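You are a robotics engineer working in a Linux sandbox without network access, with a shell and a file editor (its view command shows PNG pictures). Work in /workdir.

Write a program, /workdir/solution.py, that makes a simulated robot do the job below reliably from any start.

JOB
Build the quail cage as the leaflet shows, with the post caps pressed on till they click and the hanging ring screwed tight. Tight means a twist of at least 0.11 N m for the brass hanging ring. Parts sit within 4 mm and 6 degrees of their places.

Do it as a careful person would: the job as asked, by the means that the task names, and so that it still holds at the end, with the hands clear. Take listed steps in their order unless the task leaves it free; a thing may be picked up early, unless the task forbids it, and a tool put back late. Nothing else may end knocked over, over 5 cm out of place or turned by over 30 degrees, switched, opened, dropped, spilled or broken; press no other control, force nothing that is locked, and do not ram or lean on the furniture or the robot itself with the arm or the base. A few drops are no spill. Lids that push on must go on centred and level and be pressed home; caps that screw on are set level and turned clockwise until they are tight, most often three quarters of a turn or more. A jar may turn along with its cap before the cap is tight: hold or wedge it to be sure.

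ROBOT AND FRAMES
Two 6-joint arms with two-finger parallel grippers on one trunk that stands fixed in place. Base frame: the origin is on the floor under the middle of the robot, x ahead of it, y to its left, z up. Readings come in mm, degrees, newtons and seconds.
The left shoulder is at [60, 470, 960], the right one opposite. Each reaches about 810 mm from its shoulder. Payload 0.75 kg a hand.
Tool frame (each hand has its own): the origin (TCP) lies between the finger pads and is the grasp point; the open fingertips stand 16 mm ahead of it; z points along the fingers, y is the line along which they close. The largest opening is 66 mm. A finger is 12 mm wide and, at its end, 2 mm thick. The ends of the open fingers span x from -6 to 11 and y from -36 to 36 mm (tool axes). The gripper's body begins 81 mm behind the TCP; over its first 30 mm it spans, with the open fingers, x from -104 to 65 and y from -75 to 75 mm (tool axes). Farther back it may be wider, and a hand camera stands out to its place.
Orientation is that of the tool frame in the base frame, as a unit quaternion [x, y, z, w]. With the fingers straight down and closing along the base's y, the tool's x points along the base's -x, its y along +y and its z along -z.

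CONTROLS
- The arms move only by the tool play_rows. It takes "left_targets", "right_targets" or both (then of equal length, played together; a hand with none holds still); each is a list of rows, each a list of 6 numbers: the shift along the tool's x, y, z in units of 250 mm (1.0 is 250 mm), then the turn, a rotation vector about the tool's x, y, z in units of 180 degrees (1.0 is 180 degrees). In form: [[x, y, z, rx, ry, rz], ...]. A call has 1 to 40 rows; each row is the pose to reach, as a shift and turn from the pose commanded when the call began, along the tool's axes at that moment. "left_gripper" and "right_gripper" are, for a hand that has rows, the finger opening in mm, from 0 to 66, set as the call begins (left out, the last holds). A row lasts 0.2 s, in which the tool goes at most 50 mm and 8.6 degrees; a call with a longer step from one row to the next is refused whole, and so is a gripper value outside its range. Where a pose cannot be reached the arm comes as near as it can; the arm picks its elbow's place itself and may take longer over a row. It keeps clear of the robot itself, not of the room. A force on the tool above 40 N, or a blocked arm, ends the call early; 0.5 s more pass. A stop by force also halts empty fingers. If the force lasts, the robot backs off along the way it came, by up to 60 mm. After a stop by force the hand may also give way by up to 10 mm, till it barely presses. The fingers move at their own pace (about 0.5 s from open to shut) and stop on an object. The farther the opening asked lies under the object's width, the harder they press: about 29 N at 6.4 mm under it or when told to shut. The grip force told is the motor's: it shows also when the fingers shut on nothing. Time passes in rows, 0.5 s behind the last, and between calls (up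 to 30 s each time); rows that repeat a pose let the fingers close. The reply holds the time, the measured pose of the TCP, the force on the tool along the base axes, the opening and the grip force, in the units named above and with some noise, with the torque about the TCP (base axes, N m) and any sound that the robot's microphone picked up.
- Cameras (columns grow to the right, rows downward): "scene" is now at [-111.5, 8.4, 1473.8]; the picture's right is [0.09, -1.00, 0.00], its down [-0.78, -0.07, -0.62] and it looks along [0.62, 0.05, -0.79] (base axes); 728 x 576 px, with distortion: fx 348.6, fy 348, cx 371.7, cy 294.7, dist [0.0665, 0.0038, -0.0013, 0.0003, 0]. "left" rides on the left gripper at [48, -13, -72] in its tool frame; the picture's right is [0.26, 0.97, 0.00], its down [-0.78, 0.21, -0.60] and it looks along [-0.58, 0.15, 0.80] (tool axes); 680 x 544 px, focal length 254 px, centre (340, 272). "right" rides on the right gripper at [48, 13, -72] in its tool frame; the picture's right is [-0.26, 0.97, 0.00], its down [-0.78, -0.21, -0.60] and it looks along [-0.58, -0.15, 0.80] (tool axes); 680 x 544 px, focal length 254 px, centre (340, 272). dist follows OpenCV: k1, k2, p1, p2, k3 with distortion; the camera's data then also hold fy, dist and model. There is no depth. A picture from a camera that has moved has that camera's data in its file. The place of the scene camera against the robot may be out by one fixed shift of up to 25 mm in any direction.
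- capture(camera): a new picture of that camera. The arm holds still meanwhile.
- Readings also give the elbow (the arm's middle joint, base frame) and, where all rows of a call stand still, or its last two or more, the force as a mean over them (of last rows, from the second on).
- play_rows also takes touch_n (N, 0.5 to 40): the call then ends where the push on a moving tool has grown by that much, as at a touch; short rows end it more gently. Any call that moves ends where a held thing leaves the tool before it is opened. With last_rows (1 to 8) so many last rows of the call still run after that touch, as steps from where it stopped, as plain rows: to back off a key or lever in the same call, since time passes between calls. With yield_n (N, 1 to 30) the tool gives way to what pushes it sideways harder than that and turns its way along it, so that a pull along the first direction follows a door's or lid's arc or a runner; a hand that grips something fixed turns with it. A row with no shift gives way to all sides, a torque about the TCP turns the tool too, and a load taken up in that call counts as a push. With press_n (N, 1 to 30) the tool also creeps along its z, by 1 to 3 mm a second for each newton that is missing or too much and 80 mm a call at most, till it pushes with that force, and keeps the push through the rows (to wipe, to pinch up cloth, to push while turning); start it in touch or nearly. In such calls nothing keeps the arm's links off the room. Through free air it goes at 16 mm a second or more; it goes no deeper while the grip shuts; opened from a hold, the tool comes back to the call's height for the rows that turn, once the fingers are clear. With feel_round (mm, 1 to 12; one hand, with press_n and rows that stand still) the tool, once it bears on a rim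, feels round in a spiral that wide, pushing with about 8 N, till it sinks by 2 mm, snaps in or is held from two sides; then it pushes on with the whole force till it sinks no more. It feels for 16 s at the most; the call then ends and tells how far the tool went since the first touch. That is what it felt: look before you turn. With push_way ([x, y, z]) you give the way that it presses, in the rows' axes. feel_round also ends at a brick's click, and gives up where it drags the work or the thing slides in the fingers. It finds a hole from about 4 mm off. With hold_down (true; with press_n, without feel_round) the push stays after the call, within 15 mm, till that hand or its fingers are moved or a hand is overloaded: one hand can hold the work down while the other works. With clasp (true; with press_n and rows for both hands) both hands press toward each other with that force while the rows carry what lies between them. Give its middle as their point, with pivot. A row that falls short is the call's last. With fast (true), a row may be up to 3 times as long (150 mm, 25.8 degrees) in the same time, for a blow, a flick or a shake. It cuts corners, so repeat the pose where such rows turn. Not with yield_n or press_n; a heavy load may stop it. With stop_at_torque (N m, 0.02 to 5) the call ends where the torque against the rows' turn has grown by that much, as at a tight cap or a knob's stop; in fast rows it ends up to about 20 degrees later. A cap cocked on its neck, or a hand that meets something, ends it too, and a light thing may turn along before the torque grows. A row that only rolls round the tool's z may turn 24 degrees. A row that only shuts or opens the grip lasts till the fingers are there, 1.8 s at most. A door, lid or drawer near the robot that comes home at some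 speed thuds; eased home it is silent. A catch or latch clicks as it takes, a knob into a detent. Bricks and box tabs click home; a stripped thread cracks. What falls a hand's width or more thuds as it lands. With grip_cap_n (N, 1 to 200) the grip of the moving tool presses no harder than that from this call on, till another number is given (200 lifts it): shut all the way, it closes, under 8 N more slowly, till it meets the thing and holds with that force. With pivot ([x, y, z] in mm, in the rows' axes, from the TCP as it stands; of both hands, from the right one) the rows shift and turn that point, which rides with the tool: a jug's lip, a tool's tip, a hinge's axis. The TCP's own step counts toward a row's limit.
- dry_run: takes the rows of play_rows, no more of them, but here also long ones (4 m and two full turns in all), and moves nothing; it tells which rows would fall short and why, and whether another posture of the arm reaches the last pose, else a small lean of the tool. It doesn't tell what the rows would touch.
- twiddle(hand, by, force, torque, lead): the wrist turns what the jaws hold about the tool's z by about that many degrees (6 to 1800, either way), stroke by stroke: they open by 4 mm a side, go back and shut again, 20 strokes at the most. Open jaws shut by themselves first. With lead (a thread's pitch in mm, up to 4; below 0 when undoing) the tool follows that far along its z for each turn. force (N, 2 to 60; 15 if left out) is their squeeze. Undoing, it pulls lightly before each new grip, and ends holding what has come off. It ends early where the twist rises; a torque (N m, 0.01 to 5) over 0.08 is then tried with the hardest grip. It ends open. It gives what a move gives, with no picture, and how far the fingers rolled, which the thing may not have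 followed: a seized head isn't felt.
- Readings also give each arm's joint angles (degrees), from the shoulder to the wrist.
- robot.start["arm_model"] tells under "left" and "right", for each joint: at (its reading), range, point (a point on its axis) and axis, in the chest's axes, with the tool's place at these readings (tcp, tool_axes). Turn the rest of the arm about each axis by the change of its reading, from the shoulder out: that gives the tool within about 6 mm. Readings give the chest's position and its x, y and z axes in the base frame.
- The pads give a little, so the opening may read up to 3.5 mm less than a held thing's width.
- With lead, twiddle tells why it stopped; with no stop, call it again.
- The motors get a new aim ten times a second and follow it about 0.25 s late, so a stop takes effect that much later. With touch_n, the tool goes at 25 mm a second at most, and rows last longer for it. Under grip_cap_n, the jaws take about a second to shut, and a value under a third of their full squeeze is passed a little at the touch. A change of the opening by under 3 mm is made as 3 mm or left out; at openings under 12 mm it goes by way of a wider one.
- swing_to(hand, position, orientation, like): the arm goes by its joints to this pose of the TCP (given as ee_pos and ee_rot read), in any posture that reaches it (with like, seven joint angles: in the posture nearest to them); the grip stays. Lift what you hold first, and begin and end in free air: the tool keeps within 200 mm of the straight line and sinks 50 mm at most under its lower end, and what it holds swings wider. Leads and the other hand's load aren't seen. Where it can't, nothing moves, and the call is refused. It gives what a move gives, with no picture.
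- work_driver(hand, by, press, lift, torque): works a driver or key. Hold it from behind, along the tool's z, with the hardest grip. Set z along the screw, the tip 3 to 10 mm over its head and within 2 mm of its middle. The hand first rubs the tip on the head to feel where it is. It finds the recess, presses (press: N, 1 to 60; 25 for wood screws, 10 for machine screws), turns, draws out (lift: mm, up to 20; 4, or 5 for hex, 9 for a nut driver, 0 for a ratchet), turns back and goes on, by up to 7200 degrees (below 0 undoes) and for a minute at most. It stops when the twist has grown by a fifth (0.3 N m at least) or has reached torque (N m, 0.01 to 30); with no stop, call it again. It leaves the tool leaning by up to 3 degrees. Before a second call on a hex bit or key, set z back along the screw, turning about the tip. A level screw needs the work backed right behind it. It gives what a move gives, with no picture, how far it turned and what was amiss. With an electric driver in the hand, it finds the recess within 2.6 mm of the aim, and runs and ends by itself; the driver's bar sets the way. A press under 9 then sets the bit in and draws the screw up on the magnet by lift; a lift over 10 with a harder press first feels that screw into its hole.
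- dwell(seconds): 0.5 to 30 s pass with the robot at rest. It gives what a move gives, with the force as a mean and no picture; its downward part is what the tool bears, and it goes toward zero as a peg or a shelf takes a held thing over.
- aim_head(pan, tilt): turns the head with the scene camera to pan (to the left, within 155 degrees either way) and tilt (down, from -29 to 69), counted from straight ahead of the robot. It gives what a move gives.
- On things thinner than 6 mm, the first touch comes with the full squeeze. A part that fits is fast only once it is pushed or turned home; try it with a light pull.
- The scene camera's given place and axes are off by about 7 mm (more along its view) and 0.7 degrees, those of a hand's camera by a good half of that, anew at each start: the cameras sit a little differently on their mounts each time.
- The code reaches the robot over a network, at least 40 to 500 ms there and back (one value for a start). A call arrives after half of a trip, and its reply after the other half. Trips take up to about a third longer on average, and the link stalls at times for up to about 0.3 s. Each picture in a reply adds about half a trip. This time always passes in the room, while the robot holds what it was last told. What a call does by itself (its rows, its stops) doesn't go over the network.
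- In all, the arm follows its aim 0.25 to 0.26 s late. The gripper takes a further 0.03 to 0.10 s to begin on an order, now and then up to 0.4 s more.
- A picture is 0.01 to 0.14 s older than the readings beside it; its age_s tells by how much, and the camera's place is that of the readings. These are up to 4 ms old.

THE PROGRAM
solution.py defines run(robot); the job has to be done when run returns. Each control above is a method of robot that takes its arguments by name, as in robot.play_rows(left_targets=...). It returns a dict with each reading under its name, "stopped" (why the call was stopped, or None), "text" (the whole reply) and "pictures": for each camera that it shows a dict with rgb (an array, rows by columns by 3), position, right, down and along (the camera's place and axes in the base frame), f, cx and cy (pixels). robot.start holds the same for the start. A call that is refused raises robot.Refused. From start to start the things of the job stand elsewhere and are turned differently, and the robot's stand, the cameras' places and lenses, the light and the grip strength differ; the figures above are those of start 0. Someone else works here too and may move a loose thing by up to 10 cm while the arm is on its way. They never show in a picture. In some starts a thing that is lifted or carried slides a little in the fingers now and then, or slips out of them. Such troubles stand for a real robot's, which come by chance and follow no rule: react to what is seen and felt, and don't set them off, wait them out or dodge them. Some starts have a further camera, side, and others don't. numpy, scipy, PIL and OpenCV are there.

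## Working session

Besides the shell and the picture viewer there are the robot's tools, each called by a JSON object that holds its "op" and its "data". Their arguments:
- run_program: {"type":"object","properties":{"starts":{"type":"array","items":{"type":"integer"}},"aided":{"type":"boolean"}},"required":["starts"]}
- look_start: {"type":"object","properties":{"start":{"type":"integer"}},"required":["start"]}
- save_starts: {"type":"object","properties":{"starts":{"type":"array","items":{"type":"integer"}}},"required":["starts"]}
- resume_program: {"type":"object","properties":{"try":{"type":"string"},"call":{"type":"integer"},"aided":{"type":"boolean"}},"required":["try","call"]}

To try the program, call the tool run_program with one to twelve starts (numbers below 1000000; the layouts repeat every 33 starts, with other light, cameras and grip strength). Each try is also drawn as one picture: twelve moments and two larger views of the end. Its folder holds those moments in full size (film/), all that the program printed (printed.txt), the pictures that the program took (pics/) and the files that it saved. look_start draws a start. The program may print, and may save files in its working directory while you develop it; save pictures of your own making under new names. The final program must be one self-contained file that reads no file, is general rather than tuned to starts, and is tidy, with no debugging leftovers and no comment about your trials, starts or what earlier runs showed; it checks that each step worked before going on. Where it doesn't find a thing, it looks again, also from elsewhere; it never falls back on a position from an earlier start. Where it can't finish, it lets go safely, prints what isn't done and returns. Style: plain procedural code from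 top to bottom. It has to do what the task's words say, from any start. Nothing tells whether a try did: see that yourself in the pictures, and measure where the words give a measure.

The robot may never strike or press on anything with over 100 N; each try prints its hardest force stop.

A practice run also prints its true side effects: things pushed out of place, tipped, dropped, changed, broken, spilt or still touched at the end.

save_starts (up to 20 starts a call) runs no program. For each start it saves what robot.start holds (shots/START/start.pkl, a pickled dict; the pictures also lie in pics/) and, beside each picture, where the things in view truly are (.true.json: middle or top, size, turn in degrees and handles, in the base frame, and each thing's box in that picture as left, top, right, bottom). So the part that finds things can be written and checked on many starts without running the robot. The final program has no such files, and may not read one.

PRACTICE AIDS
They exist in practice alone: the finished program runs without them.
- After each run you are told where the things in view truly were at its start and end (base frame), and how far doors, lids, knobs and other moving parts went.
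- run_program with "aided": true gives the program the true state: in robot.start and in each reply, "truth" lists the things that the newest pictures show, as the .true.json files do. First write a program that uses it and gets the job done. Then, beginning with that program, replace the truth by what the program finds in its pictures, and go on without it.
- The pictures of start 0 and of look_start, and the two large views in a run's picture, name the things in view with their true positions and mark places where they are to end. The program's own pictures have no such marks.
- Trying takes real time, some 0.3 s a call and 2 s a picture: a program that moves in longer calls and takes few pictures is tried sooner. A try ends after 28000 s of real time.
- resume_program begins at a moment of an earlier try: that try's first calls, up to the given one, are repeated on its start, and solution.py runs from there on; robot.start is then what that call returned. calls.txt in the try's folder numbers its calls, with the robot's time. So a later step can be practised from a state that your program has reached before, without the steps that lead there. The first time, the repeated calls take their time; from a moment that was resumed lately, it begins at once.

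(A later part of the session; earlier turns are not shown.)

```bash
cd /workdir; cat src/d*.py src/e*.py
```

```text
# ---------------------------------------------------------------- driving the joints

LAG = np.array([[0.15, 0.5, 0.72, 0.15, 0.3, 0.1], [-0.15, -0.1, -0.25, -0.15, -0.2, -0.1]])  # going down, going up
LAG_LOAD = np.array([[0, 0.3, 0, 1.0, 1.2, 0], [0, 0.07, 0, 1.0, 1.2, 0]])  # more degrees for each N m
STILL = np.array([0.025, 0.04, 0.04, 0.1, 0.1, 0.15])  # smaller turns of a joint are not tried
EVERY = np.arange(6)


class Trouble(Exception):
    """A step did not work."""


def joints_read(hand, reply):
    """The joint angles of a reply, sharpened by the finer reading of the tool's place."""
    q = np.delete(np.array(reply[hand + "_joint angles"], float), 2)
    tool, points, axes = links(hand, q, False)
    J = speeds(twists(points, axes), tool[:3, 3])
    return q + J.T @ np.linalg.solve(J @ J.T + 4 * np.eye(3), reply[hand + "_ee_pos"] - tool[:3, 3])


def order(control, **arguments):
    """Calls a control of the robot and takes in the readings."""
    try:
        W.reply = getattr(W.robot, control)(**arguments)
    except W.robot.Refused as refusal:
        raise Trouble(f"{control} was refused: {refusal}") from refusal
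    W.clicks += "click" in W.reply["text"].lower()
    for hand in HANDS:
        note_joints(hand, joints_read(hand, W.reply))
        W.arm[hand].opening = W.reply[hand + "_opening"]
    return W.reply


def reach(hand, M):
    """Joint angles for a tool pose, or None if there are none within the limits."""
    q = backward(hand, M)
    return q if q is not None and (q > JOINT_LOW).all() and (q < JOINT_HIGH).all() else None


def lag(hand, q, way):
    """By how much the joints come to rest beside their aim when they last went this way (0 down, 1 up)."""
    arm = W.arm[hand]
    return (arm.lag + arm.local_lag * fading(q, arm.q) + LAG_LOAD * weight_on(hand, q))[way, EVERY]


def fading(q, before):
    return np.exp(-np.abs(q - before).sum() / 40)


def effort(hand, path):
    """For each leg of a joint path, the share of a row's longest step that it takes."""
    tools = np.array([forward(hand, q, False) for q in path])
    shift = norm(np.diff(tools[:, :3, 3], axis=0), axis=1)
    swing = np.degrees(norm(np.diff(tools[:, :3, :3], axis=0), axis=(1, 2)) / 2 ** 0.5)
    return np.max([shift / 48, swing / 8.3, np.abs(np.diff(path, axis=0)).max(1) / 12], axis=0)


def play(hand, aims, opening=None, **options):
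    """Plays joint aims as rows. Returns False if the robot stopped before their end."""
    arm, tools = W.arm[hand], []
    for last, aim, share in zip([arm.aim, *aims], aims, effort(hand, [arm.aim, *aims])):
        count = int(share) + 1
        tools += [last + (aim - last) * k / count for k in range(1, count + 1)]
    if opening is not None:
        options[hand + "_gripper"] = float(opening)
    for start in range(0, len(tools), 20):
        steps = [inv(forward(hand, arm.aim, False)) @ forward(hand, q, False) for q in tools[start:start + 20]]
        rows = [[*map(float, M[:3, 3] / 250), *map(float, turn_of(M[:3, :3]) / 180)] for M in steps]
        reply = order("play_rows", **{hand + "_targets": rows}, **options)
        arm.aim = tools[start + len(steps) - 1]
        if reply["stopped"]:
            arm.aim, arm.anchored = arm.q.copy(), False
            return False
    return True


def drive(hand, path, pace=0.85, opening=None, free=True):
    """Follows a path of true joint angles, aiming ahead by the lag. In free air the lag is learnt."""
    arm, path = W.arm[hand], np.array([angles(hand), *path])
    along = np.r_[0, np.cumsum(effort(hand, path) + 1e-9)]
    count = int(along[-1] / pace + min(2.0, 4 * along[-1])) + 1
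    tempo = np.minimum(np.minimum(np.arange(1, count + 1), np.arange(count, 0, -1)), 3)
    marks = along[-1] * np.cumsum(tempo) / tempo.sum()
    before, last, aim, way, aims = arm.q, arm.q, arm.aim, arm.way, []
    for q in np.array([np.interp(marks, along, column) for column in path.T]).T:
        wanted = q - joint_error(hand)
        moving = np.abs(wanted - last) > STILL
        way, last = np.where(moving, wanted > last, way), np.where(moving, wanted, last)
        aim = np.where(moving, wanted - lag(hand, wanted, way), aim)
        aims.append(aim)
    arm.way = way
    if not play(hand, aims + [aim], opening):
        raise Trouble(f"the {hand} arm was stopped: {W.reply['stopped']}")
    if norm((where(hand) - forward(hand, path[-1]))[:3, 3]) > 25:
        raise Trouble(f"the {hand} arm is held up")
    arm.local_lag *= fading(arm.q, before)
    if free:
        surprise = np.where(last != before, np.clip(arm.q - arm.aim - lag(hand, arm.q, way), -0.5, 0.5), 0)
        arm.lag[way, EVERY] += 0.15 * surprise
        arm.local_lag[way, EVERY] += 0.5 * surprise
        arm.lag, arm.local_lag = np.clip(arm.lag, LAG - 0.8, LAG + 0.8), np.clip(arm.local_lag, -0.7, 0.7)


def anchor(hand):
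    """Makes the robot's aim known again; rows count from it."""
    arm = W.arm[hand]
    tool = forward(hand, arm.q, False)
    angle = np.radians(turn_of(tool[:3, :3]))
    quaternion = [*(np.sin(norm(angle) / 2) * unit(angle)), np.cos(norm(angle) / 2)]
    arm.aim, arm.anchored = arm.q.copy(), True
    order("swing_to", hand=hand, position=tool[:3, 3].tolist(), orientation=list(map(float, quaternion)),
          like=np.insert(arm.q, 2, 0).tolist())


def set_fingers(hand, opening):
    if not play(hand, [W.arm[hand].aim] * 2, opening):
        raise Trouble(f"the {hand} fingers were stopped: {W.reply['stopped']}")


def press(hand, force):
    """Presses straight down with this force, giving way to the sides."""
    play(hand, [W.arm[hand].aim] * 8, press_n=force, push_way=(-where(hand)[2, :3]).tolist(), yield_n=4)
    anchor(hand)


def line(hand, start, end):
    """Joint angles along a straight way of the tool, or None if it leaves the arm's reach."""
    count = int(norm((end - start)[:3, 3]) / 12 + norm(turn_of(end[:3, :3] @ start[:3, :3].T)) / 5) + 1
    path = [backward(hand, between(start, end, k / count)) for k in range(1, count + 1)]
    if any(q is None or (q < JOINT_LOW - 6).any() or (q > JOINT_HIGH + 4).any() for q in path):
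        return None
    return path


def slide(hand, end, pace=0.3, opening=None, free=True):
    path = line(hand, where(hand), end)
    if path is None:
        raise Trouble(f"the {hand} arm does not reach far enough")
    drive(hand, path, pace, opening, free)


def settle(hand, end, points, tolerance, tries=5):
    """Moves the tool to a pose until the points that it carries (tool frame) are level with their places."""
    for _ in range(tries):
        miss = carry(where(hand), points) - carry(end, points)
        if norm(miss * [1, 1, 0.4], axis=1).max() < tolerance:
            return
        slide(hand, end)


# ---------------------------------------------------------------- keeping clear

def gaps(world, balls):
    """Gap between each ball and the nearest solid or the table."""
    offset = balls[:, None, :3] - world.middle
    ball, k = np.nonzero(norm(offset, axis=2) < norm(world.half, axis=1) + balls[:, 3:] + 25)
    local = np.einsum("ni,nij->nj", offset[ball, k], world.axes[k])
    beyond, round_ = np.abs(local) - world.half[k], world.round[k]
    beyond[round_, 0], beyond[round_, 1] = norm(local[round_, :2], axis=1) - world.half[k[round_], 0], -1e3
    least = balls[:, 2] - TABLE
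    np.minimum.at(least, ball, norm(np.maximum(beyond, 0), axis=1) + np.minimum(beyond.max(1), 0))
    return least - balls[:, 3]


def ball_gap(some, others):
    return (norm(some[:, None, :3] - others[:, :3], axis=2) - some[:, 3:] - others[:, 3]).min()


def tool_balls(hand, opening=None, loaded=True):
    """Balls round the hand and what it holds, in the tool's frame."""
    arm = W.arm[hand]
    balls = hand_balls(hand, arm.opening if opening is None else opening)
    if arm.held and loaded:
        points = W.shapes[kind(arm.held)].hull
        points = points[np.unique(np.round(points / 18), axis=0, return_index=True)[1]]
        balls = np.vstack([balls, np.c_[carry(inv(where(hand)) @ where(arm.held), points), np.full(len(points), 3)]])
    return balls


def room(hand, q, on_tool, world, other=None):
    """The arm's least gap to the things and to the other arm's balls. Big balls need more room than small ones."""
    balls = arm_balls(hand, q, on_tool)
    balls[:, 3] *= 1.12
    gap = min(gaps(world, balls).min(), 25.0)
    return gap if other is None else min(gap, ball_gap(balls, other) - 12)


def other_balls(hand):
    other = OTHER[hand]
    return arm_balls(other, angles(other), tool_balls(other))


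def strain(q):
    """Grows as the joints near their limits."""
    return np.square(np.maximum(1 - np.minimum(q - JOINT_LOW, JOINT_HIGH - q) / [20, 20, 30, 60, 30, 45], 0)).sum()


def sweep(hand, corners, upright):
    """A dense joint path through these postures. The tool's axis upright (tool frame) keeps pointing up."""
    path = []
    for a, b in zip(corners, corners[1:]):
        count = int((np.abs(b - a) / [2, 2, 2, 5, 5, 7]).max()) + 1
        for k in range(1, count + 1):
            q = a + (b - a) * k / count
            if upright is not None and k < count:
                tool = forward(hand, q)
                lean = cross(tool[:3, :3] @ upright, UP)
                R = turn(np.degrees(np.arcsin(min(norm(lean), 1))) * unit(lean)) @ tool[:3, :3]
                q = reach(hand, pose(tool[:3, 3] + WRIST * (R[:, 2] - tool[:3, 2]), R))
                if q is None or np.abs(q - (path or [a])[-1]).max() > 25:
                    return None
            path.append(q)
    return path


def detours(hand, q, upright):
    """Postures near q, from which the hand has more room: raised and drawn towards the shoulder."""
    tool = forward(hand, q)
    inward = unit((SHOULDER[hand] - tool[:3, 3]) * [1, 1, 0])
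    found = [reach(hand, pose(up * UP + back * inward) @ tool) for up, back in (
        (50, 0), (50, 40), (110, 0), (110, 50), (130, 25), (180, 40), (180, 110), (260, 130), (20, 100))]
    if upright is None:
        found += [q - [0, rise, 0, 0, 0, 0] for rise in (10, 22, 35) if q[1] - rise > JOINT_LOW[1]]
    return [p for p in found if p is not None]


def route(hand, goal, opening=None, margin=15):
    """A joint path to the goal that keeps the margin from everything, or None."""
    arm, start = W.arm[hand], angles(hand)
    world, other = solids(without=hand), other_balls(hand)
    on_tool = tool_balls(hand, max(arm.opening, opening or 0))
    upright = None
    if arm.held and kind(arm.held) not in ("cap", "ring") and where(arm.held)[2, 2] > 0.9:
        upright = where(arm.held)[:3, 2] @ where(hand)[:3, :3]
    ends = [(forward(hand, q)[:3, 3], min(room(hand, q, on_tool, world, other), 16) - 1) for q in (start, goal)]
    if ends[1][1] < -6:
        return None
    legs = {}

    def clear(a, b):
        key = a.tobytes() + b.tobytes()
        if key not in legs:
            path = sweep(hand, [a, b], upright)
            for k in W.dice.permutation(len(path or ())):
                place = forward(hand, path[k])[:3, 3]
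                needed = min([margin] + [gap + 0.15 * norm(place - end) for end, gap in ends])
                if room(hand, path[k], on_tool, world, other) < needed:
                    path = None
                    break
            legs[key] = path
        return legs[key]

    ways = [[a, b] for a in [start] + detours(hand, start, upright) for b in [goal] + detours(hand, goal, upright)]
    ways.sort(key=lambda way: effort(hand, [start, *way, goal]).sum())
    for way in ways + [[a, (a + b) / 2 + W.dice.normal(size=6) * [20, 15, 15, 25, 20, 25] - [0, 15, 0, 0, 0, 0], b]
                       for a, b in ways]:
        corners = [start, *way, goal]
        if all((q > JOINT_LOW - 6).all() and (q < JOINT_HIGH + 4).all() for q in way) and all(
                clear(a, b) for a, b in zip(corners, corners[1:])):
            return [q for a, b in zip(corners, corners[1:]) for q in clear(a, b)]
    return None


def park(hand):
    """Takes an empty hand out of the way, high up on its own side."""
    goal = reach(hand, pose([330, -SENSE[hand] * 470, 1080], pointing(0, 15)))
    path = route(hand, goal) or route(hand, goal, margin=6)
    if path is None:
        raise Trouble(f"the {hand} arm finds no way back")
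    drive(hand, path)


def make_way(hand, tools):
    """Sends the other arm off if it stands near these tool poses."""
    postures = [q for q in (backward(hand, tool) for tool in tools) if q is not None]
    balls = np.vstack([arm_balls(hand, q, tool_balls(hand, 66)) for q in postures])
    if ball_gap(balls, other_balls(hand)) < 22:
        park(OTHER[hand])


def travel(hand, goal, opening=None):
    """Takes the arm to a posture along a clear way, sending the other arm off if it must."""
    path = route(hand, goal, opening) or route(hand, goal, opening, 10)
    if path is None and not W.arm[OTHER[hand]].held:
        park(OTHER[hand])
        path = route(hand, goal, opening) or route(hand, goal, opening, 10) or route(hand, goal, opening, 5)
    if path is None:
        raise Trouble(f"the {hand} arm finds no clear way")
    drive(hand, path, 0.55 if W.arm[hand].held else 0.85, opening)
    if not W.arm[hand].anchored and not W.arm[hand].held:
        anchor(hand)


# ---------------------------------------------------------------- looking

PAD_X = 2.7  # the middle of the pads in the tool's frame
TIPS = [(PAD_X, 0, 12)]
SLIP = np.array([0.8, 0.1, 0.8, 0.2, 1.0, 0.2])  # how a part may shift in the fingers between two looks
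NUDGE = np.array([1.0, 1.0, 0.1, 0.1, 0.1, 1.5])  # and how on the table


def capture(camera):
    data = W.robot.capture(camera=camera)["pictures"][camera]
    if camera in HANDS:
        q = backward(camera, camera_pose(data) @ inv(W.arm[camera].mount), False)
        if q is not None and np.abs(q - W.arm[camera].q).max() < 3:
            note_joints(camera, q)
    return data


def take_pictures(cameras):
    W.pics = [develop(camera, data) for camera, data in [(camera, capture(camera)) for camera in cameras]]


def refit(names):
    """Fits the racks and these bodies to the last pictures. Returns each body's best share of edges found, or None
    where it was not in view; W.shares has them for each camera."""
    names, W.shares = ["racks"] + names, {}
    for pic in W.pics:
        groups = [("racks", [name for name in names if not holder(name)], 5.0)]
        if "floor" in names:
            groups.append(("floor", with_riders("floor"), 2.0))
        for root, group, least_sway in groups:
            view = joint_view(pic, where(pic.eye), group)
            if len(view.u) > 40:
                W.x += search(pic, view, locate(root)[1] - locate(pic.eye)[1], least_sway)
        W.shares[pic.camera] = {name: fit(pic, name) for name in names}
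    return {name: best_share(name) for name in names}


def best_share(name):
    return max((shares[name] for shares in W.shares.values() if shares[name] is not None), default=None)


def holder(name):
    return next((hand for hand in HANDS if W.arm[hand].held == name), None)


def agreement(name):
    """Grows with each edge of a body and its riders that the last pictures show, and falls with each that is not."""
    total = 0.0
    for pic in W.pics:
        view = joint_view(pic, where(pic.eye), with_riders(name))
        if len(view.u):
            offset, clear = edge_offsets(pic, view, 1.0)
            total += np.sum(((clear > 0) & (np.abs(offset) < 1)) - 0.4)
    return total


def slide_plane(name):
    """The plane (x and y of a frame) in which a body may have slid, by how much (mm, mm, degrees), and how well
    its pose is known once the slide has been found."""
    M, parent = where(name), W.bodies[name].parent
    if parent is None:
        return pose(middle_ball(name, M)[0, :3]), np.array([8, 8, 10]), 2 * NUDGE
    normal, middle, spread, rest = M[:3, 1], M[:3, 3], (breadth(name) / 4, 2, 3), np.ones(6)
    if parent in HANDS:
        normal, middle, spread, rest = where(parent)[:3, 1], carry(where(parent), TIPS[0]), (13, 4, 15), 2 * SLIP
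    down = unit(cross(normal, cross(normal, UP + 1e-3)))
    return pose(middle, np.c_[down, cross(normal, down), normal]), np.array(spread), rest


def slid(name):
    """The pose that fits the last pictures best if a body has slid a good way, or None if it has not."""
    (frame, spread, _), views = slide_plane(name), []
    for pic in W.pics:
        view = joint_view(pic, where(pic.eye), with_riders(name))
        if len(view.u) >= 12:
            views.append((pic, thinned(view, 130)))
    guesses = W.dice.normal(size=(1500, 3)) * W.dice.uniform(0.3, 1.5, (1500, 1)) * spread
    for blur in (4, 2, 2, 1, 1) if views else ():
        guesses[0], merit = 0, -0.004 * np.square(guesses / spread).sum(1)
        cos, sin = np.cos(np.radians(guesses[:, 2:])), np.sin(np.radians(guesses[:, 2:]))
        for pic, view in views:
            x, y, z = carry(inv(frame), view.points).T
            moved = np.stack([cos * x - sin * y + guesses[:, :1], sin * x + cos * y + guesses[:, 1:2], 0 * cos + z], -1)
            u = project(pic, inv(frame) @ where(pic.eye), moved)
            merit += ((edge_scores(pic, view, u, blur) - 0.3) * inside(pic, u)).sum(1) / 130
        best = guesses[np.argsort(-merit)[:12]]
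        guesses = np.vstack([guesses[:1], best, np.repeat(best, 25, 0) + 0.6 * blur * W.dice.normal(size=(300, 3))])
    if not views or np.abs(best[0]).max() < 2:
        return None
    return frame @ flat(*best[0, :2], 0, best[0, 2]) @ inv(frame) @ where(name)


def look(cameras, names, suspects=()):
    """Takes pictures and fits these bodies. For each of the suspects it also tries whether it has slid."""
    take_pictures(cameras)
    before = belief()
    refit(names)
    for name in suspects:
        M = slid(name) if name != "floor" or not found(best_share(name), 0.7) else None
        if M is not None:
            stayed, score, local = belief(), agreement(name), inv(where(W.bodies[name].parent)) @ M
            believe(*before)
            shift(name, local, slide_plane(name)[2])
            changed = belief()
            refit(names)
            if found(best_share(name)) and agreement(name) > max(score, 0) * 1.1 + 5:
                before = changed
            else:
                believe(*stayed)
    return {name: best_share(name) for name in names}


def found(share, least=0.45):
    return share is not None and share >= least


def unsure(hand):
    """How far (mm) the tool may be from where it is thought to be among the things."""
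    J = speeds(locate(hand)[1] - locate("racks")[1], where(hand)[:3, 3])
    return np.trace(J @ W.P @ J.T) ** 0.5


def camera_at(hand, place, target, row, roll):
    """The tool pose that has the camera at this place, seeing the target in this row of its picture."""
    lens, mount = W.arm[hand].lens, W.arm[hand].mount
    ray = unit(mount[:3, :3] @ [0, (row - lens.centre[1]) / lens.f, 1])
    sight = unit(target - place)
    frames = [np.c_[a, unit(cross(a, b)), cross(a, unit(cross(a, b)))]
              for a, b in ((sight, (SHOULDER[hand] - target) * [1, 1, 0] - 300 * UP), (ray, np.array([1.0, 0, 0])))]
    R = frames[0] @ turn([roll, 0, 0]) @ frames[1].T
    return pose(place - R @ mount[:3, 3], R)


def viewpoints(hand, target, world, other, distances=(150, 330), rises=(10, 75), count=28):
    """Postures, clear of everything, from which the hand's camera sees the target."""
    home, postures = np.degrees(np.arctan2(*(SHOULDER[hand] - target)[1::-1])), []
    on_tool = tool_balls(hand, 66) + [0, 0, 0, 1.5 * unsure(hand)]
    for _ in range(400 + 30 * count):
        azimuth, rise = home + W.dice.uniform(-110, 110), W.dice.uniform(*rises)
        place = target + W.dice.uniform(*distances) * turn([0, 0, azimuth]) @ turn([0, -rise, 0])[:, 0]
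        q = reach(hand, camera_at(hand, place, target, W.dice.uniform(110, 240), W.dice.uniform(-180, 180)))
        if q is not None and strain(q) < 1.0 and room(hand, q, on_tool, world, other) > 20:
            postures.append(q)
            if len(postures) == count:
                break
    return postures


def doubt(hand, q, name, M, subject, world, balls):
    """How unsure (mm) the subject's points on a body at the pose M would be after a picture from the posture q."""
    arm = W.arm[hand]
    view = visible_edges(arm.lens, forward(hand, q) @ arm.mount, name, M, world, balls)
    H = information(view, np.minimum(view.contrast / 40, 1)) @ view.row if len(view.u) >= 16 else np.zeros((6, 6))
    spread = inv(inv(subject.sway @ subject.sway.T) + H)
    levers = [speeds(np.eye(6), point) * [[1], [1], [0.5]] for point in subject.points]
    return np.mean([np.trace(S @ spread @ S.T) for S in levers]) ** 0.5


def subject_at(points, frame, spread):
    """Points to be watched, which may be off by shifts along and turns about the frame's axes."""
    shifts = np.vstack([frame[:3, :3], np.zeros((3, 3))])
    return SimpleNamespace(points=points, sway=np.hstack([shifts, twists(frame[:3, 3], frame[:3, :3].T)]) * spread)


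def watch(hand, subjects, busy, moved, afresh):
    """Takes a free hand to where its camera best shows the subjects, if afresh from another side than now. busy
    holds the balls of the other arm in each posture that it will take, first the one in which it is watched."""
    world, taken, now = solids(moved=moved), np.vstack(busy), angles(hand)
    poses = {name: moved.get(name, where(name)) for name in subjects}
    target = np.vstack([subject.points for subject in subjects.values()]).mean(0)
    postures = viewpoints(hand, target, world, taken)
    if W.arm[hand].opening > 60 and room(hand, now, tool_balls(hand), world, taken) > 14:
        postures.append(now)

    def sight(q):
        return unit(((forward(hand, q) @ W.arm[hand].mount)[:3, 3] - target) * [1, 1, 0])

    def cost(q):
        doubts = [doubt(hand, q, name, poses[name], subject, world, busy[0]) for name, subject in subjects.items()]
        stale = (sight(q) @ sight(now)) ** 2 if afresh else 0.08 * (q is not now)
        return np.mean(doubts) + 0.0004 * np.abs(q - now).sum() + 0.1 * strain(q) + stale

    for q in sorted(postures, key=cost)[:6]:
        if q is now:
            return
        path = route(hand, q, 66)
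        if path is not None:
            return drive(hand, path, opening=66)
    park(hand)
```

```bash
cd /workdir; cat src/f*.py src/z*.py
```

```text
# ---------------------------------------------------------------- finding things

TABLE_TOP = np.array([[240.0, -600.0], [770.0, 630.0]])  # corners of the part that is searched, in the racks' frame
LYING = {"cap": pose([-15, 0, 9.7], turn([0, 86.2, 0])), "ring": pose([-22, 0, 15.5], turn([0, 105.5, 0])) @ flat(0, 0, 0, 90),
         "post": pose([-75, 0, 11], turn([0, 90, 0])),
         **{name: pose([0, h / 2, 3], turn([90, 0, 0])) for name, h in PANEL_HEIGHT.items()}}
STANDING = {"floor": 360, "roof": 90, "ring": 180, "cap": 0, "dish": 0, "blue": 0, "yellow": 0}  # looks alike after
TINTS = dict(floor="walnut", roof="crimson", dish="sand", blue="blue", yellow="yellow", cap="brass", ring="brass",
             post="walnut", wall="beech", gate="red", door="teal")
CUBE = np.array([corner + z * UP for corner in QUARTERS for z in (-1, 1)])
DRUM = np.vstack([spokes(12) + z * UP for z in (-1, 1)])


def missing(names):
    return [name for name in names if not known(name)]


def breadth(name):
    """The greatest extent of a part."""
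    return np.ptp(W.shapes[kind(name)].hull, axis=0).max()


def covered(pic, C):
    """Mask of the pixels that known things, the fingers or the other arm cover."""
    mask, world = pic.hidden.astype(np.uint8), solids()
    hulls = [middle + ((DRUM if round_ else CUBE) * (half + 2.5)) @ axes.T
             for middle, axes, half, round_ in zip(world.middle, world.axes, world.half, world.round)]
    hulls += [ball[:3] + ball[3] * spokes(8) @ C[:3, :3].T for ball in arm_balls_seen(pic.camera)]
    for hull in hulls:
        if ((hull - C[:3, 3]) @ C[:3, 2]).max() > 10:
            cv2.fillConvexPoly(mask, cv2.convexHull(np.clip(project(pic, C, hull), -9000, 9000).astype(np.int32)), 1)
    return cv2.dilate(mask, np.ones((3, 3), np.uint8)) > 0


def blobs(pic, name):
    """Places on the table where the picture shows the part's colour and no known thing explains it."""
    C, grey = where(pic.eye), np.diff(np.log(np.add(COLOURS["table"], 8)))
    tint = np.diff(np.log(np.maximum(cv2.GaussianBlur(pic.rgb, (0, 0), 0.8), 0) + 8), axis=2) - grey
    wanted = np.diff(np.log(np.add(COLOURS[TINTS[kind(name)]], 8))) - grey
    along = tint @ unit(wanted)
    mask = (along > 0.45 * norm(wanted)) & (along > 0.88 * norm(tint, axis=2)) & (pic.rgb.max(2) > 35)
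    rows, columns = np.nonzero(mask & ~covered(pic, C))
    points = carry(inv(where("racks")), back_project(pic, C, np.c_[columns, rows], TABLE + 15))[:, :2]
    on_table, mask = ((points > TABLE_TOP[0] - 15) & (points < TABLE_TOP[1])).all(1), np.zeros(mask.shape, np.uint8)
    mask[rows[on_table], columns[on_table]] = 1
    _, _, stats, middles = cv2.connectedComponentsWithStats(cv2.morphologyEx(mask, cv2.MORPH_CLOSE, np.ones((3, 3))))
    spots = back_project(pic, C, middles[1:], TABLE + 15)
    sides = np.sqrt(stats[1:, 4]) * ((spots - C[:3, 3]) @ C[:3, 2]) / pic.f
    return [spots[k] for k in np.argsort(-sides)[:6] if sides[k] > 0.17 * breadth(name) and stats[k + 1, 4] > 6]


def shifts_within(reach_x, reach_y, step):
    return np.array([(x, y, 0) for x in np.arange(-reach_x, reach_x + step, step)
                     for y in np.arange(-reach_y, reach_y + step, step)])


def best_shift(pic, C, view, shifts, blur, count):
    """The best score of a view's edges over these shifts in the room, and that shift."""
    view = thinned(view, count)
    scores = edge_scores(pic, view, project(pic, C, view.points + shifts[:, None]), blur).mean(1)
    return scores.max(), shifts[scores.argmax()]


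def scan(pic, name, spot):
    """Tries the part in each way that it can lie near a spot. Returns the best score and pose."""
    C, size, balls = where(pic.eye), breadth(name), arm_balls_seen(pic.camera)
    scale = (spot - C[:3, 3]) @ C[:3, 2] / pic.f
    if size / scale < 19:
        return 0, None
    blur = 1 if size / scale < 45 else 2 if size / scale < 130 else 4
    step, best = max(1.6 * blur * scale, size / 40), (0, None)
    rests = [(LYING[kind(name)], 360)] if kind(name) in LYING else []
    rests += [(pose(FLOOR * (name == "floor") * UP), STANDING[kind(name)])] if kind(name) in STANDING else []
    shifts = shifts_within(0.2 * size + 8, 0.2 * size + 8, step)
    for rest, period in rests:
        for yaw in np.arange(0, period + 1e-3, np.degrees(2 * step / size)):
            put(name, None, flat(*spot[:2], TABLE, yaw) @ rest, np.zeros(6))
            view = visible_edges(pic, C, name, where(name), solids(), balls)
            if len(view.u) >= 16:
                score, shift = best_shift(pic, C, view, shifts, blur, 80)
                best = max(best, (score, pose(shift) @ where(name)), key=lambda guess: guess[0])
    W.bodies[name].present = False
    return best


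def discover(pic, names):
    """Looks for the missing ones of these parts in a picture, first where they rested last. Returns the spots of
    their colours."""
    spots, guesses = [], []
    for name in missing(names):
        for parent, local in W.rests.get(name, ()):
            if not known(name) and (parent is not None or vacant(name, local)):
                put(name, parent, local, NUDGE if parent is None else np.ones(6))
                W.bodies[name].present = found(fit(pic, name, 0.55), 0.55) and agreement(name) > 10
    for name in {kind(name): name for name in missing(names)}.values():
        for spot in blobs(pic, name):
            spots.append(spot)
            guesses.append((*scan(pic, name, spot), kind(name)))
    for score, M, sort in sorted(guesses, key=lambda guess: -guess[0]):
        wanted = [name for name in missing(names) if kind(name) == sort]
        if score > 0.4 and wanted and vacant(wanted[0], M):
            far = 40 if pic.camera == "scene" else 5
            put(wanted[0], None, M, [far, far, 0.2, 0.1, 0.1, 5])
            W.bodies[wanted[0]].present = found(fit(pic, wanted[0], 0.55), 0.55)
    return spots


def middle_ball(name, M):
    points = W.shapes[kind(name)].hull
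    return np.array([[*carry(M, (points.min(0) + points.max(0)) / 2), 2]])


def vacant(name, M):
    """Whether no known thing lies where this part is thought to be."""
    ball = middle_ball(name, M)
    return gaps(solids(), ball)[0] > 0 and all(
        norm((middle_ball(other, where(other)) - ball)[0, :2]) > (breadth(name) + breadth(other)) / 3
        for other in SMALL if known(other) and name in SMALL)


def find_racks(pic):
    """Finds the racks, with the posts and panels on them, in a picture of the scene camera."""
    put("racks", None, flat(25, 40, TABLE), np.zeros(6))
    put("leaflet", "racks", pose([700, -32, 0], turn([0, 17, 0])), np.zeros(6))
    for name, slot in zip(POSTS + PANELS, POST_SLOTS + PANEL_SLOTS):
        put(name, "racks", slot, [0.4, 0.4, 0.1, 0.8, 0.8, 1.2] if name in POSTS else [0.6, 1.2, 0.1, 0.1, 1, 0.4])
    C, names = where(pic.eye), ["racks"] + POSTS + PANELS
    for shifts, blur in ((shifts_within(120, 220, 7), 2), (shifts_within(14, 14, 2), 1)):
        score, shift = best_shift(pic, C, joint_view(pic, C, names), shifts, blur, 300)
        put("racks", None, pose(shift) @ where("racks"), [40, 40, 0.1, 0, 0, 0.1])
    return score > 0.25 and found(fit(pic, "racks", 0.4), 0.4)


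def cells_seen(pic, C, cells):
    u, near = project(pic, C, cells), norm(cells - C[:3, 3], axis=1) < 430
    k = np.clip(u, 0, pic.size - 1).astype(int)
    return near & inside(pic, u, 25) & ((cells - C[:3, 3]) @ C[:3, 2] > 60) & ~covered(pic, C)[k[:, 1], k[:, 0]]


def in_full_view(pic, name):
    C, hull = where(pic.eye), carry(where(name), W.shapes[kind(name)].hull)
    clear = first_hits(C[:3, 3], hull, solids(without=name), arm_balls_seen(pic.camera))[0]
    distance = norm(hull - C[:3, 3], axis=1)
    return (inside(pic, project(pic, C, hull), 15) & (clear > distance) & (distance < 380)).mean() > 0.9


def go_over(hands, cells, weight):
    """Takes one of these hands to where its camera sees most of the weighted cells, and returns that hand."""
    world, options = solids(), []
    for hand in hands:
        arm, other, now = W.arm[hand], other_balls(hand), angles(hand)
        chance = weight * (norm(cells - SHOULDER[hand], axis=1) < 800) + 1e-9
        for cell in W.dice.choice(cells, 10, p=chance / chance.sum()):
            for q in viewpoints(hand, cell, world, other, (220, 390), (45, 88), 3):
                worth = weight[cells_seen(arm.lens, forward(hand, q) @ arm.mount, cells)].sum()
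                options.append((worth / (1 + np.abs(q - now).sum() / 600 + 0.5 * strain(q)), hand, q))
    for _, hand, q in sorted(options, key=lambda option: -option[0])[:8]:
        path = route(hand, q, 66)
        if path is not None:
            drive(hand, path, opening=66)
            return hand
    raise Trouble("no way to a view of the table")


def hunt(names, hints=(), first=()):
    """Looks over the table until these parts are found, first near the hints and first with the hands first."""
    cells = carry(where("racks"), shifts_within(*np.ptp(TABLE_TOP, axis=0) / 2, 16) + [*TABLE_TOP.mean(0), 12])
    cells = cells[gaps(solids(), np.c_[cells, np.full(len(cells), 5)]) > 0]
    fresh, liked, hints = np.ones(len(cells)), np.ones(len(cells)), list(hints)
    for count in range(len(first) + 12):
        if not missing(names) and count >= len(first):
            return
        for hint in hints:
            liked = np.maximum(liked, 40 * np.exp(-0.5 * (norm((cells - hint)[:, :2], axis=1) / 30) ** 2))
        free = [hand for hand in HANDS if not W.arm[hand].held]
        hand = go_over(first[count:count + 1] or free, cells, fresh * liked)
        parts = [name for name in PARTS if known(name) and family_line(name)[-1] not in HANDS]
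        shares, pic = look([hand], parts), W.pics[0]
        hints = []
        if unsure(hand) < 8:
            for name in set(names) & set(parts) - set(POSTS + PANELS):
                if shares[name] is not None and not found(shares[name]):
                    loosen(name, 2 * NUDGE)
                    W.bodies[name].present = found(fit(pic, name)) or not in_full_view(pic, name)
            hints = discover(pic, names)
            fresh[cells_seen(pic, where(pic.eye), cells)] *= 0.08
    if missing(names):
        raise Trouble("not found: " + ", ".join(missing(names)))


# ---------------------------------------------------------------- the whole job

def begin(robot):
    start = robot.start
    W.robot, W.x, W.P, W.bodies, W.arm = robot, np.zeros(0), np.zeros((0, 0)), {}, {}
    W.placed, W.fastened, W.capped, W.post_at, W.rank, W.clicks = [], [], [], {}, 0, 0
    W.pics, W.shares, W.hints, W.rests = [], {}, [], {}
    W.shapes, W.grasps, W.dice = make_shapes(), make_grasps(), np.random.default_rng(0)
    W.gain = {camera: np.ones(3) for camera in HANDS + ("scene",)}
    put("trunk", None, np.eye(4), np.zeros(6))
    put("scene eye", None, camera_pose(start["pictures"]["scene"]), [14, 14, 14, 0.7, 0.7, 0.7])
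    for hand in HANDS:
        q = joints_read(hand, start)
        mount = inv(forward(hand, q, False)) @ camera_pose(start["pictures"][hand])
        W.arm[hand] = SimpleNamespace(
            q=q, aim=q, way=np.zeros(6, int), lag=LAG.copy(), local_lag=0 * LAG, anchored=False, held=None, grasp=None,
            opening=start[hand + "_opening"], mount=mount, lens=lens_of(hand, start["pictures"][hand]),
            offset=new_block(JOINT_OFFSET), play=new_block(JOINT_PLAY))
        put(hand + " base", None, pose(SHOULDER[hand]), [4.5, 4.5, 4, 0.35, 0.35, 0])
        put(hand + " eye", hand, mount, [4.5, 4.5, 5.5, 0.35, 0.35, 0.35])
    for hand in HANDS:
        fit(develop(hand, start["pictures"][hand]), hand)
        W.arm[hand].lens.hidden = finger_mask(W.arm[hand].lens)


def survey():
    """Finds all parts, and with them the errors of the arms."""
    for hand in HANDS:
        anchor(hand)
        rise = line(hand, where(hand), lifted(where(hand), 1040 - where(hand)[2, 3]))
        if rise and where(hand)[2, 3] < 1020:
            drive(hand, rise)
        park(hand)
    pic = develop("scene", capture("scene"))
    if not find_racks(pic):
        raise Trouble("the racks are not found")
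    for name in ("roof", "floor"):
        discover(pic, [name])
    hunt(PARTS, [place for name in ("cap", "dish", "blue") for place in blobs(pic, name)], first=HANDS * 3)
    W.site = building_place()


def make_room():
    """Clears the floor's way. Each arm gets a cap, and the ring goes to the arm that can stand over the roof."""
    hands = {"ring": min(HANDS, key=lambda hand: distance_from(hand, W.site[:3, 3]))}
    for hand in HANDS:
        hands[min((cap for cap in CAPS if cap not in hands), key=lambda cap: distance_from(hand, where(cap)[:3, 3]))] = hand
    for name in sorted(SMALL, key=lambda name: (name in hands, name not in WELLS)):
        attempt(clear_away, name, hands.get(name))


def recover():
    """Frees the hands after a step that did not work."""
    for hand in HANDS:
        arm = W.arm[hand]
        if arm.held and arm.opening < 2:
            name, arm.held = arm.held, None
            W.hints, W.bodies[name].present = [where(name)[:3, 3]], False
            W.bodies[name].parent = None
        if not arm.held and arm.opening < 60:
            set_fingers(hand, min(arm.opening + 14, 66))
        if room(hand, angles(hand), tool_balls(hand), solids(without=hand)) < 12:
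            slide(hand, lifted(where(hand), 25) if arm.held else where(hand) @ pose([0, 0, -30]), free=False)
        if not arm.anchored:
            anchor(hand)


def attempt(step, *arguments):
    """Does a step, with up to three more tries."""
    for _ in range(3):
        try:
            return step(*arguments)
        except Trouble as trouble:
            print("Trying again:", trouble)
            recover()
    return step(*arguments)


def build():
    for name in WELLS:
        if name not in W.placed:
            attempt(place, cup_job(name))
    for _ in range(4 - len(W.post_at)):
        attempt(place_post)
    for side in list(SIDES)[sum(name in W.placed for name in PANELS):3]:
        attempt(place_wall, side)
    for job in (panel_job("gate", SIDES["front"]), panel_job("door", SIDES["front"], PANEL_HEIGHT["gate"]), roof_job()):
        if job.name not in W.placed:
            attempt(place, job)
    for _ in range(4 - len(W.capped)):
        attempt(place_cap)
    attempt(place_ring)
```

```bash
cd /workdir; cat src/g*.py
```

```text
# ---------------------------------------------------------------- planning grasps

ROUND = range(0, 360, 15)
BACK = 45.0  # the length of the straight approach


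def grasps_at(points, yaws, tilts, best_tilt, width, depth=9.0, rolls=(0, 180), cost=0.0, lean=0.0, pad=PAD_X):
    """Grasps: tool poses in a part's frame, with their costs. The pads meet the points depth ahead of the TCP.
    A grasp may be taken with a lean about the part's x; the part then swings into line with the pads."""
    return [SimpleNamespace(pose=pose(point, R) @ pose([-pad, 0, -depth]), point=point, width=width,
                            taken=pose(point, turn([lean, 0, 0]) @ R) @ pose([-pad, 0, -depth]),
                            wide=min(width + 18, 66), ajar=min(width + 13, 66),
                            cost=cost + abs(tilt - best_tilt) / 60 + abs(point[0]) / 40 + abs(lean) / 12)
            for point in np.array(points, float) for yaw in yaws for tilt in tilts
            for R in [pointing(yaw, tilt, roll) for roll in rolls]]


def make_grasps():
    grasps = {name: grasps_at([(0, 0, 24)], ROUND, (0, 12, 24, 36, 48), 0, 2 * r) for name, r in CUP_RADIUS.items()}
    grasps["post"] = [grasp for below, cost in ((34, 0), (22, 0.2)) for grasp in grasps_at(
        [(0, 0, POST_TOP - below)], range(0, 360, 90), range(0, 100, 10), 20, 22, 6, cost=cost)]
    for grasp in grasps["post"]:
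        grasp.cost += 0.5 * (grasp.pose[2, 0] > 0.2)  # from above, the camera does not see the post's foot
    for name, h in PANEL_HEIGHT.items():
        grasps[name] = [grasp for depth, cost in ((-2, 0), (11, 0.3)) for lean in (0, -6, 6, -12, 12)
                        for grasp in grasps_at([(x, 0, h - 6) for x in (0, -16, 16, -32, 32)], (0, 180),
                                               range(0, 70, 10), 0, 6, depth, cost=cost, lean=lean)]
    grasps["roof"] = grasps_at([(0, 0, 61)], ROUND, range(0, 90, 10), 0, 25, 6)
    grasps["cap"] = (grasps_at([(0, 0, 12)], ROUND, range(0, 141, 8), 48, 20.5, 11)
                     + grasps_at([(0, 0, 15.5)], ROUND, [90], 90, 31.5, 10, (90, 270), 1.5))
    grasps["ring"] = (grasps_at([(0, 0, EYE_MIDDLE)], (90, 270), range(54, 141, 6), 64, 2 * (EYE + WIRE), 12)
                      + grasps_at([(0, 0, 7)], (90, 270), range(60, 141, 10), 105, 2 * BARREL[0], 10, cost=0.3)
                      + grasps_at([(0, 0, 9)], (0, 180), (0,), 0, 2 * BARREL[0], 10, (0,), pad=0.7))
    return grasps


def awkwardness(hand, tool, rise, on_tool, world, open_world=None):
    """The cost of working at a tool pose, coming along the fingers and leaving upward or the reverse."""
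    poses = [tool, lifted(tool, rise), tool @ pose([0, 0, -BACK]), tool @ pose([0, 0, -15]), lifted(tool, rise / 2)]
    postures, gap = [], 25.0
    for M in poses:
        postures.append(reach(hand, M))
        if postures[-1] is None or np.abs(postures[-1] - postures[0]).max() > 75:
            return np.inf
    for k, q in enumerate(postures):
        gap = min(gap, room(hand, q, on_tool, world if k in (1, 4) or open_world is None else open_world))
        if gap < 1.0:
            return np.inf
    return max(map(strain, postures)) + max(1 - gap / 10, 0)


def drop_for(hand, grasp, job, seat, world):
    """The cost of bringing a part in this grasp to a seat, and the least height over it to let go at."""
    tool, on_tool = seat @ grasp.pose, hand_balls(hand, grasp.ajar)
    q, options = reach(hand, lifted(tool, job.hover)), [(np.inf, 0)]
    for drop in job.drops if q is not None else ():
        if drop / 30 < min(options)[0]:
            options.append((awkwardness(hand, lifted(tool, drop), job.hover - drop, on_tool, world) + drop / 30, drop))
    return (*min(options), q)


def seat_for(hand, grasp, job, world, start, memory):
    """The cheapest seat for a part that is brought from the posture start: cost, the seat's number, and the
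    height to let go at. For screwing, the wrist is best wound back."""
    options = [(np.inf, 0, 0)]
    for k, seat in enumerate(job.seats()):
        key = hand, grasp.ajar, np.rint(seat @ grasp.pose * [20, 20, 20, 0.5]).astype(int).tobytes()
        if key not in memory:
            memory[key] = drop_for(hand, grasp, job, seat, world)
        cost, drop, q = memory[key]
        if cost < np.inf:
            way = (SENSE[hand] * q[5] + 171) / 100 if job.fasten is screw_on else np.abs(q - start).sum() / 1200
            options.append((cost + way, k, drop))
    return min(options)


def ways_to_take(job, M):
    """The hands and grasps, cheapest first, that may take a part lying at the pose M, judged by reach alone."""
    options = []
    for grasp in filter(job.suits, W.grasps[kind(job.name)]):
        tool = M @ grasp.taken
        if abs(tool[2, 1]) < 0.4 and tool[2, 2] < 0.02:
            cost, postures = grasp.cost + 3 * abs(tool[2, 1]), [(hand, reach(hand, tool)) for hand in HANDS]
            options += [(cost + strain(q), cost, hand, grasp, q) for hand, q in postures if q is not None]
    return sorted(options, key=lambda option: option[0])


def rise_of(name):
    """How far a part is lifted straight up to come free."""
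    return 45 if name in PANELS else 35


def plan(job):
    """The best hand and grasp for taking a part to one of the job's seats, or None."""
    name, best, memory = job.name, None, {}
    M, world, open_world = where(name), solids(without=name), solids()
    for least, cost, hand, grasp, q in ways_to_take(job, M):
        if best and least > best.cost - 0.25:
            break
        cost += awkwardness(hand, M @ grasp.taken, rise_of(name), hand_balls(hand, grasp.wide), world,
                            world if name in CAPS + ["ring"] else open_world)
        if cost < (best.cost if best else np.inf):
            placing, seat, drop = seat_for(hand, grasp, job, world, q, memory)
            if cost + placing < (best.cost if best else np.inf):
                best = SimpleNamespace(cost=cost + placing, hand=hand, grasp=grasp, seat=seat, drop=drop)
    return best


# ---------------------------------------------------------------- taking and setting down

def landmarks():
    return [name for name in ["floor", *W.placed] if known(name) and name in ["floor", "roof", *WELLS, *POSTS]]


def shaken(share):
    """Allows for the cage sliding on the table, and for its posts and roof shifting in their play."""
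    for name in landmarks():
        if name == "floor":
            loosen(name, share * np.array([2, 2, 0, 0, 0, 1]))
        elif name not in WELLS:
            loosen(name, share * np.array([0.1, 0.1, 0.1, 0.7, 0.7, 0.5] if name in POSTS else [1, 1, 0.3, 0.1, 0.1, 0.4]))


def spot(name, cameras, spread):
    """Looks at a part and the cage. Tells whether the part was seen."""
    loosen(name, spread)
    shaken(0.15)
    names = list(dict.fromkeys([*landmarks(), name]))
    return found(look(cameras, names, [body for body in names if body in ("floor", name)])[name])


def note_rest(name, parent, M):
    """Remembers a pose at which a part may be found if it gets lost."""
    W.rests[name] = [(parent, inv(where(parent)) @ M)] + W.rests.get(name, [])[:1]


def lose(name):
    """Forgets where a part is, and looks for it in the last pictures."""
    note_rest(name, W.bodies[name].parent, where(name))
    W.hints, W.bodies[name].present = [where(name)[:3, 3]], False
    W.hints += discover(W.pics[-1], [name])


def take(name, hand, grasp):
    """Closes the fingers, which stand open before the part, on it."""
    arm = W.arm[hand]
    for distance in (BACK, 22):
        if distance < BACK:
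            slide(hand, where(name) @ grasp.taken @ pose([0, 0, -distance]))
        loose = W.bodies[name].parent is None
        if not spot(name, [hand], NUDGE if loose else NUDGE / 2) and loose:
            lose(name)
            raise Trouble(f"the {name} is not where it was")
    tool = where(name) @ grasp.taken
    settle(hand, tool @ pose([0, 0, -16]), TIPS, 1.5, 2)
    slide(hand, tool, 0.2)
    settle(hand, tool, TIPS, 0.9, 3)
    set_fingers(hand, 0)
    if not max(grasp.width - 5, 2) < arm.opening < grasp.width + 4:
        lose(name)
        raise Trouble(f"the fingers missed the {name}")
    note_rest(name, W.bodies[name].parent, where(name))
    local = inv(where(hand)) @ where(name)
    point, across = carry(local, grasp.point), local[:3, :3] @ grasp.pose[:3, 1]
    R = turn(np.degrees(cross(across, np.array([0, 1.0, 0])))) @ local[:3, :3]
    arm.held, arm.grasp = name, grasp
    put(name, hand, pose(point * [1, 0, 1] - R @ grasp.point, R), [1, 0.4, 1, 1, 1.5, 1])


def grasp_in(hand):
    """The grasp as the hand has it now."""
    return SimpleNamespace(pose=inv(where(W.arm[hand].held)) @ where(hand), ajar=W.arm[hand].grasp.ajar)


def post_observer(hand, job, grasp, number, drop, afresh=False):
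    """Takes the other hand to where it will see the part go in."""
    seat = job.seats()[number]
    poses = [lifted(seat, job.entry + 7), lifted(seat, job.hover), lifted(seat, drop), where(job.name)]
    tools = [M @ grasp.pose for M in poses]
    postures = [backward(hand, tool) for tool in tools + [tools[2] @ pose([0, 0, -BACK])]]
    busy = [arm_balls(hand, q, hand_balls(hand, grasp.ajar)) for q in postures if q is not None]
    keys = carry(lifted(seat, job.entry), job.keys)
    subjects = {mate: subject_at(keys[[norm(keys - where(mate)[:3, 3], axis=1).argmin()]], where(mate),
                                 [1.5, 1.5, 1, 0.5, 0.5, 0.7]) for mate in job.mates}
    subjects[job.name] = subject_at(keys, tools[0], [1.5, 1.5, 1.5, 0.5, 2.5, 0.5])
    watch(OTHER[hand], subjects, busy or [other_balls(OTHER[hand])], {job.name: poses[0]}, afresh)


def check_grip(hand):
    if W.arm[hand].opening < 2:
        raise Trouble(f"the {W.arm[hand].held} has slipped out")


def fetch(job, choice):
    name, hand, grasp = job.name, choice.hand, choice.grasp
    tool = where(name) @ grasp.taken
    make_way(hand, [tool, tool @ pose([0, 0, -BACK]), lifted(tool, rise_of(name))])
    travel(hand, reach(hand, tool @ pose([0, 0, -BACK])), grasp.wide)
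    if job.mates:
        post_observer(hand, job, grasp, choice.seat, choice.drop)
    take(name, hand, grasp)
    slide(hand, lifted(where(hand), rise_of(name)), 0.2, free=False)


def tool_for(hand, seat):
    """The tool pose that has the held part at the seat."""
    return seat @ grasp_in(hand).pose


def height_over(name, seat):
    return where(name)[2, 3] - seat[2, 3]


def lower(hand, job, seat, end):
    """Lowers the held part in steps to the height end over its seat. Returns the height at which it came to rest."""
    height = min(height_over(job.name, seat), job.entry + 5)
    for _ in range(24):
        rest = height_over(job.name, seat)
        if rest < end + 0.8 or rest - height > (job.push if rest < job.entry - 3 else 5):
            break
        step = 20 if rest < job.entry - 10 and rest - height < 3 else 3.5
        height = max(height - step, min(height - 2.5, end + 1))
        slide(hand, tool_for(hand, lifted(seat, height)), 0.2, free=height > job.entry + 1)
    return height_over(job.name, seat)


def sight(hand, job, number, drop, afresh):
    """Looks at the held part and its mates, from further sides until the other hand's camera has seen them."""
    for count in range(3 if job.mates else 1):
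        check_grip(hand)
        if job.mates and (afresh or count):
            post_observer(hand, job, grasp_in(hand), number, drop, afresh=True)
        spot(job.name, [OTHER[hand], hand] if job.mates else [hand], SLIP * 0.7)
        seen = sum(found(best_share(mate), 0.4) for mate in job.mates)
        if job.mates and found(W.shares[OTHER[hand]][job.name]) and 2 * seen >= len(job.mates):
            return


def carry_over(hand, job):
    """Carries the held part to above the best seat. Returns the seat's number and the height to let go at."""
    check_grip(hand)
    spot(job.name, [hand], SLIP)
    world = solids(without=job.name)
    cost, number, drop = seat_for(hand, grasp_in(hand), job, world, angles(hand), {})
    if cost == np.inf:
        cost, number, drop = seat_for(hand, W.arm[hand].grasp, job, world, angles(hand), {})
    goal = reach(hand, tool_for(hand, lifted(job.seats()[number], job.hover))) if cost < np.inf else None
    if goal is None:
        raise Trouble(f"the {job.name} cannot be brought to its place")
    tool = tool_for(hand, lifted(job.seats()[number], drop))
    make_way(hand, [forward(hand, goal), tool, tool @ pose([0, 0, -BACK])])
    travel(hand, goal)
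    return number, drop


def set_down(hand, job):
    """Carries the held part to a seat and lowers it in. What has gone in deep is never pulled out again, as the
    cage would come along. Returns the seat's number."""
    name = job.name
    number, drop = carry_over(hand, job)
    note_rest(name, job.base, job.seats()[number])
    sight(hand, job, number, drop, False)
    for count in range(6):
        rest = height_over(name, job.seats()[number])
        if job.mates and rest > job.entry:
            slide(hand, tool_for(hand, lifted(job.seats()[number], job.entry + 7)))
        if job.mates:
            sight(hand, job, number, drop, count in (2, 4))
        seat, keys = job.seats()[number], carry(inv(grasp_in(hand).pose), job.keys)
        cost, least, _ = drop_for(hand, grasp_in(hand), job, seat, solids(without=name))
        drop = least if cost < np.inf else drop
        if rest > job.entry:
            settle(hand, tool_for(hand, lifted(seat, job.entry + 5)), keys, 0.8 if job.mates else 2, 4)
        rest = lower(hand, job, seat, drop)
        deep = rest < job.entry - 14
        if job.fasten(hand, job, seat) if job.fasten else rest < drop + 3 or deep and (rest < 60 or count > 1):
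            return number
        slide(hand, tool_for(hand, lifted(seat, rest + 1 if deep else job.entry + 12)), 0.2, free=False)
        shaken(1)
        loosen(name, 1.5 * SLIP)
    raise Trouble(f"the {name} does not go into its place")


def let_go(hand, job, seat):
    """Opens the fingers, draws them back and looks whether the part has stayed."""
    arm, name = W.arm[hand], job.name
    set_fingers(hand, max(arm.grasp.ajar, arm.opening + 8))
    arm.held = None
    put(name, job.base, inv(where(job.base)) @ seat, job.play)
    slide(hand, where(hand) @ pose([0, 0, -BACK]), free=arm.anchored)
    if not arm.anchored:
        anchor(hand)
    shaken(1 if job.mates else 0)
    if not spot(name, [OTHER[hand], hand] if job.mates else [hand], np.multiply(job.play, 0.5)):
        lose(name)
        hunt([name], W.hints)


def misfit(job):
    """How far (mm) the part is off the nearest of its seats: to the side, and in height."""
    points = np.vstack([job.keys, job.keys[0] + 30 * UP])
    misses = [np.abs(carry(where(job.name), points) - carry(seat, points)) for seat in job.seats()]
    miss = min(misses, key=np.sum)
    return norm(miss[:, :2], axis=1).max(), miss[:, 2].max()


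def bring(job, choice):
    """Takes a part and sets it down on one of the job's seats."""
    if not holder(job.name):
        fetch(job, choice)
    hand = holder(job.name)
    number = set_down(hand, job)
    let_go(hand, job, job.seats()[number])


def push_home(job):
    """Takes hold of a part that has stuck on its way in, and pushes it on."""
    seats, top = job.seats(), where(job.name)
    seat = min(seats, key=lambda M: norm(turn_of(M[:3, :3] @ top[:3, :3].T)))
    rest = height_over(job.name, seat)
    choice = plan(SimpleNamespace(**{**vars(job), "seats": lambda: [seat], "hover": rest + 1,
                                     "drops": [drop for drop in job.drops if drop < rest - 3]}))
    if choice:
        hand, tool = choice.hand, top @ choice.grasp.taken @ pose([0, 0, -BACK])
        make_way(hand, [tool, top @ choice.grasp.taken, seat @ choice.grasp.pose])
        travel(hand, reach(hand, tool), choice.grasp.wide)
        take(job.name, hand, choice.grasp)
        lower(hand, job, seat, choice.drop - 3)
        let_go(hand, job, seat)


def sits(job):
    """Whether a part is in its seat. If it has only gone in part of the way, it is pushed home first."""
    if holder(job.name) or not job.mates:
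        return False
    for allowed in (3.5, 6):
        aside, height = misfit(job)
        if aside < 6 and allowed < height < job.entry - 2 and not job.fasten:
            push_home(job)
    aside, height = misfit(job)
    return job.name in W.fastened if job.fasten else aside < 6 and height < max(7, job.entry - 14)


def deliver(name, stages):
    """Does the first of the jobs that stages() gives. The later ones lay the part so that earlier ones can be done."""
    allowed = 9
    for _ in range(5):
        hunt([name], W.hints)
        jobs = stages()
        if sits(jobs[0]):
            return
        for rank, job in enumerate(jobs[:allowed]):
            choice = None if holder(name) else plan(job)
            if choice or holder(name) and job.suits(W.arm[holder(name)].grasp) and rank == W.rank:
                break
        else:
            break
        W.rank, allowed = rank, max(rank, 1)
        bring(job, choice)
        if rank == 0 and not job.mates:
            return
    raise Trouble(f"no grasp brings the {name} to its place")
```

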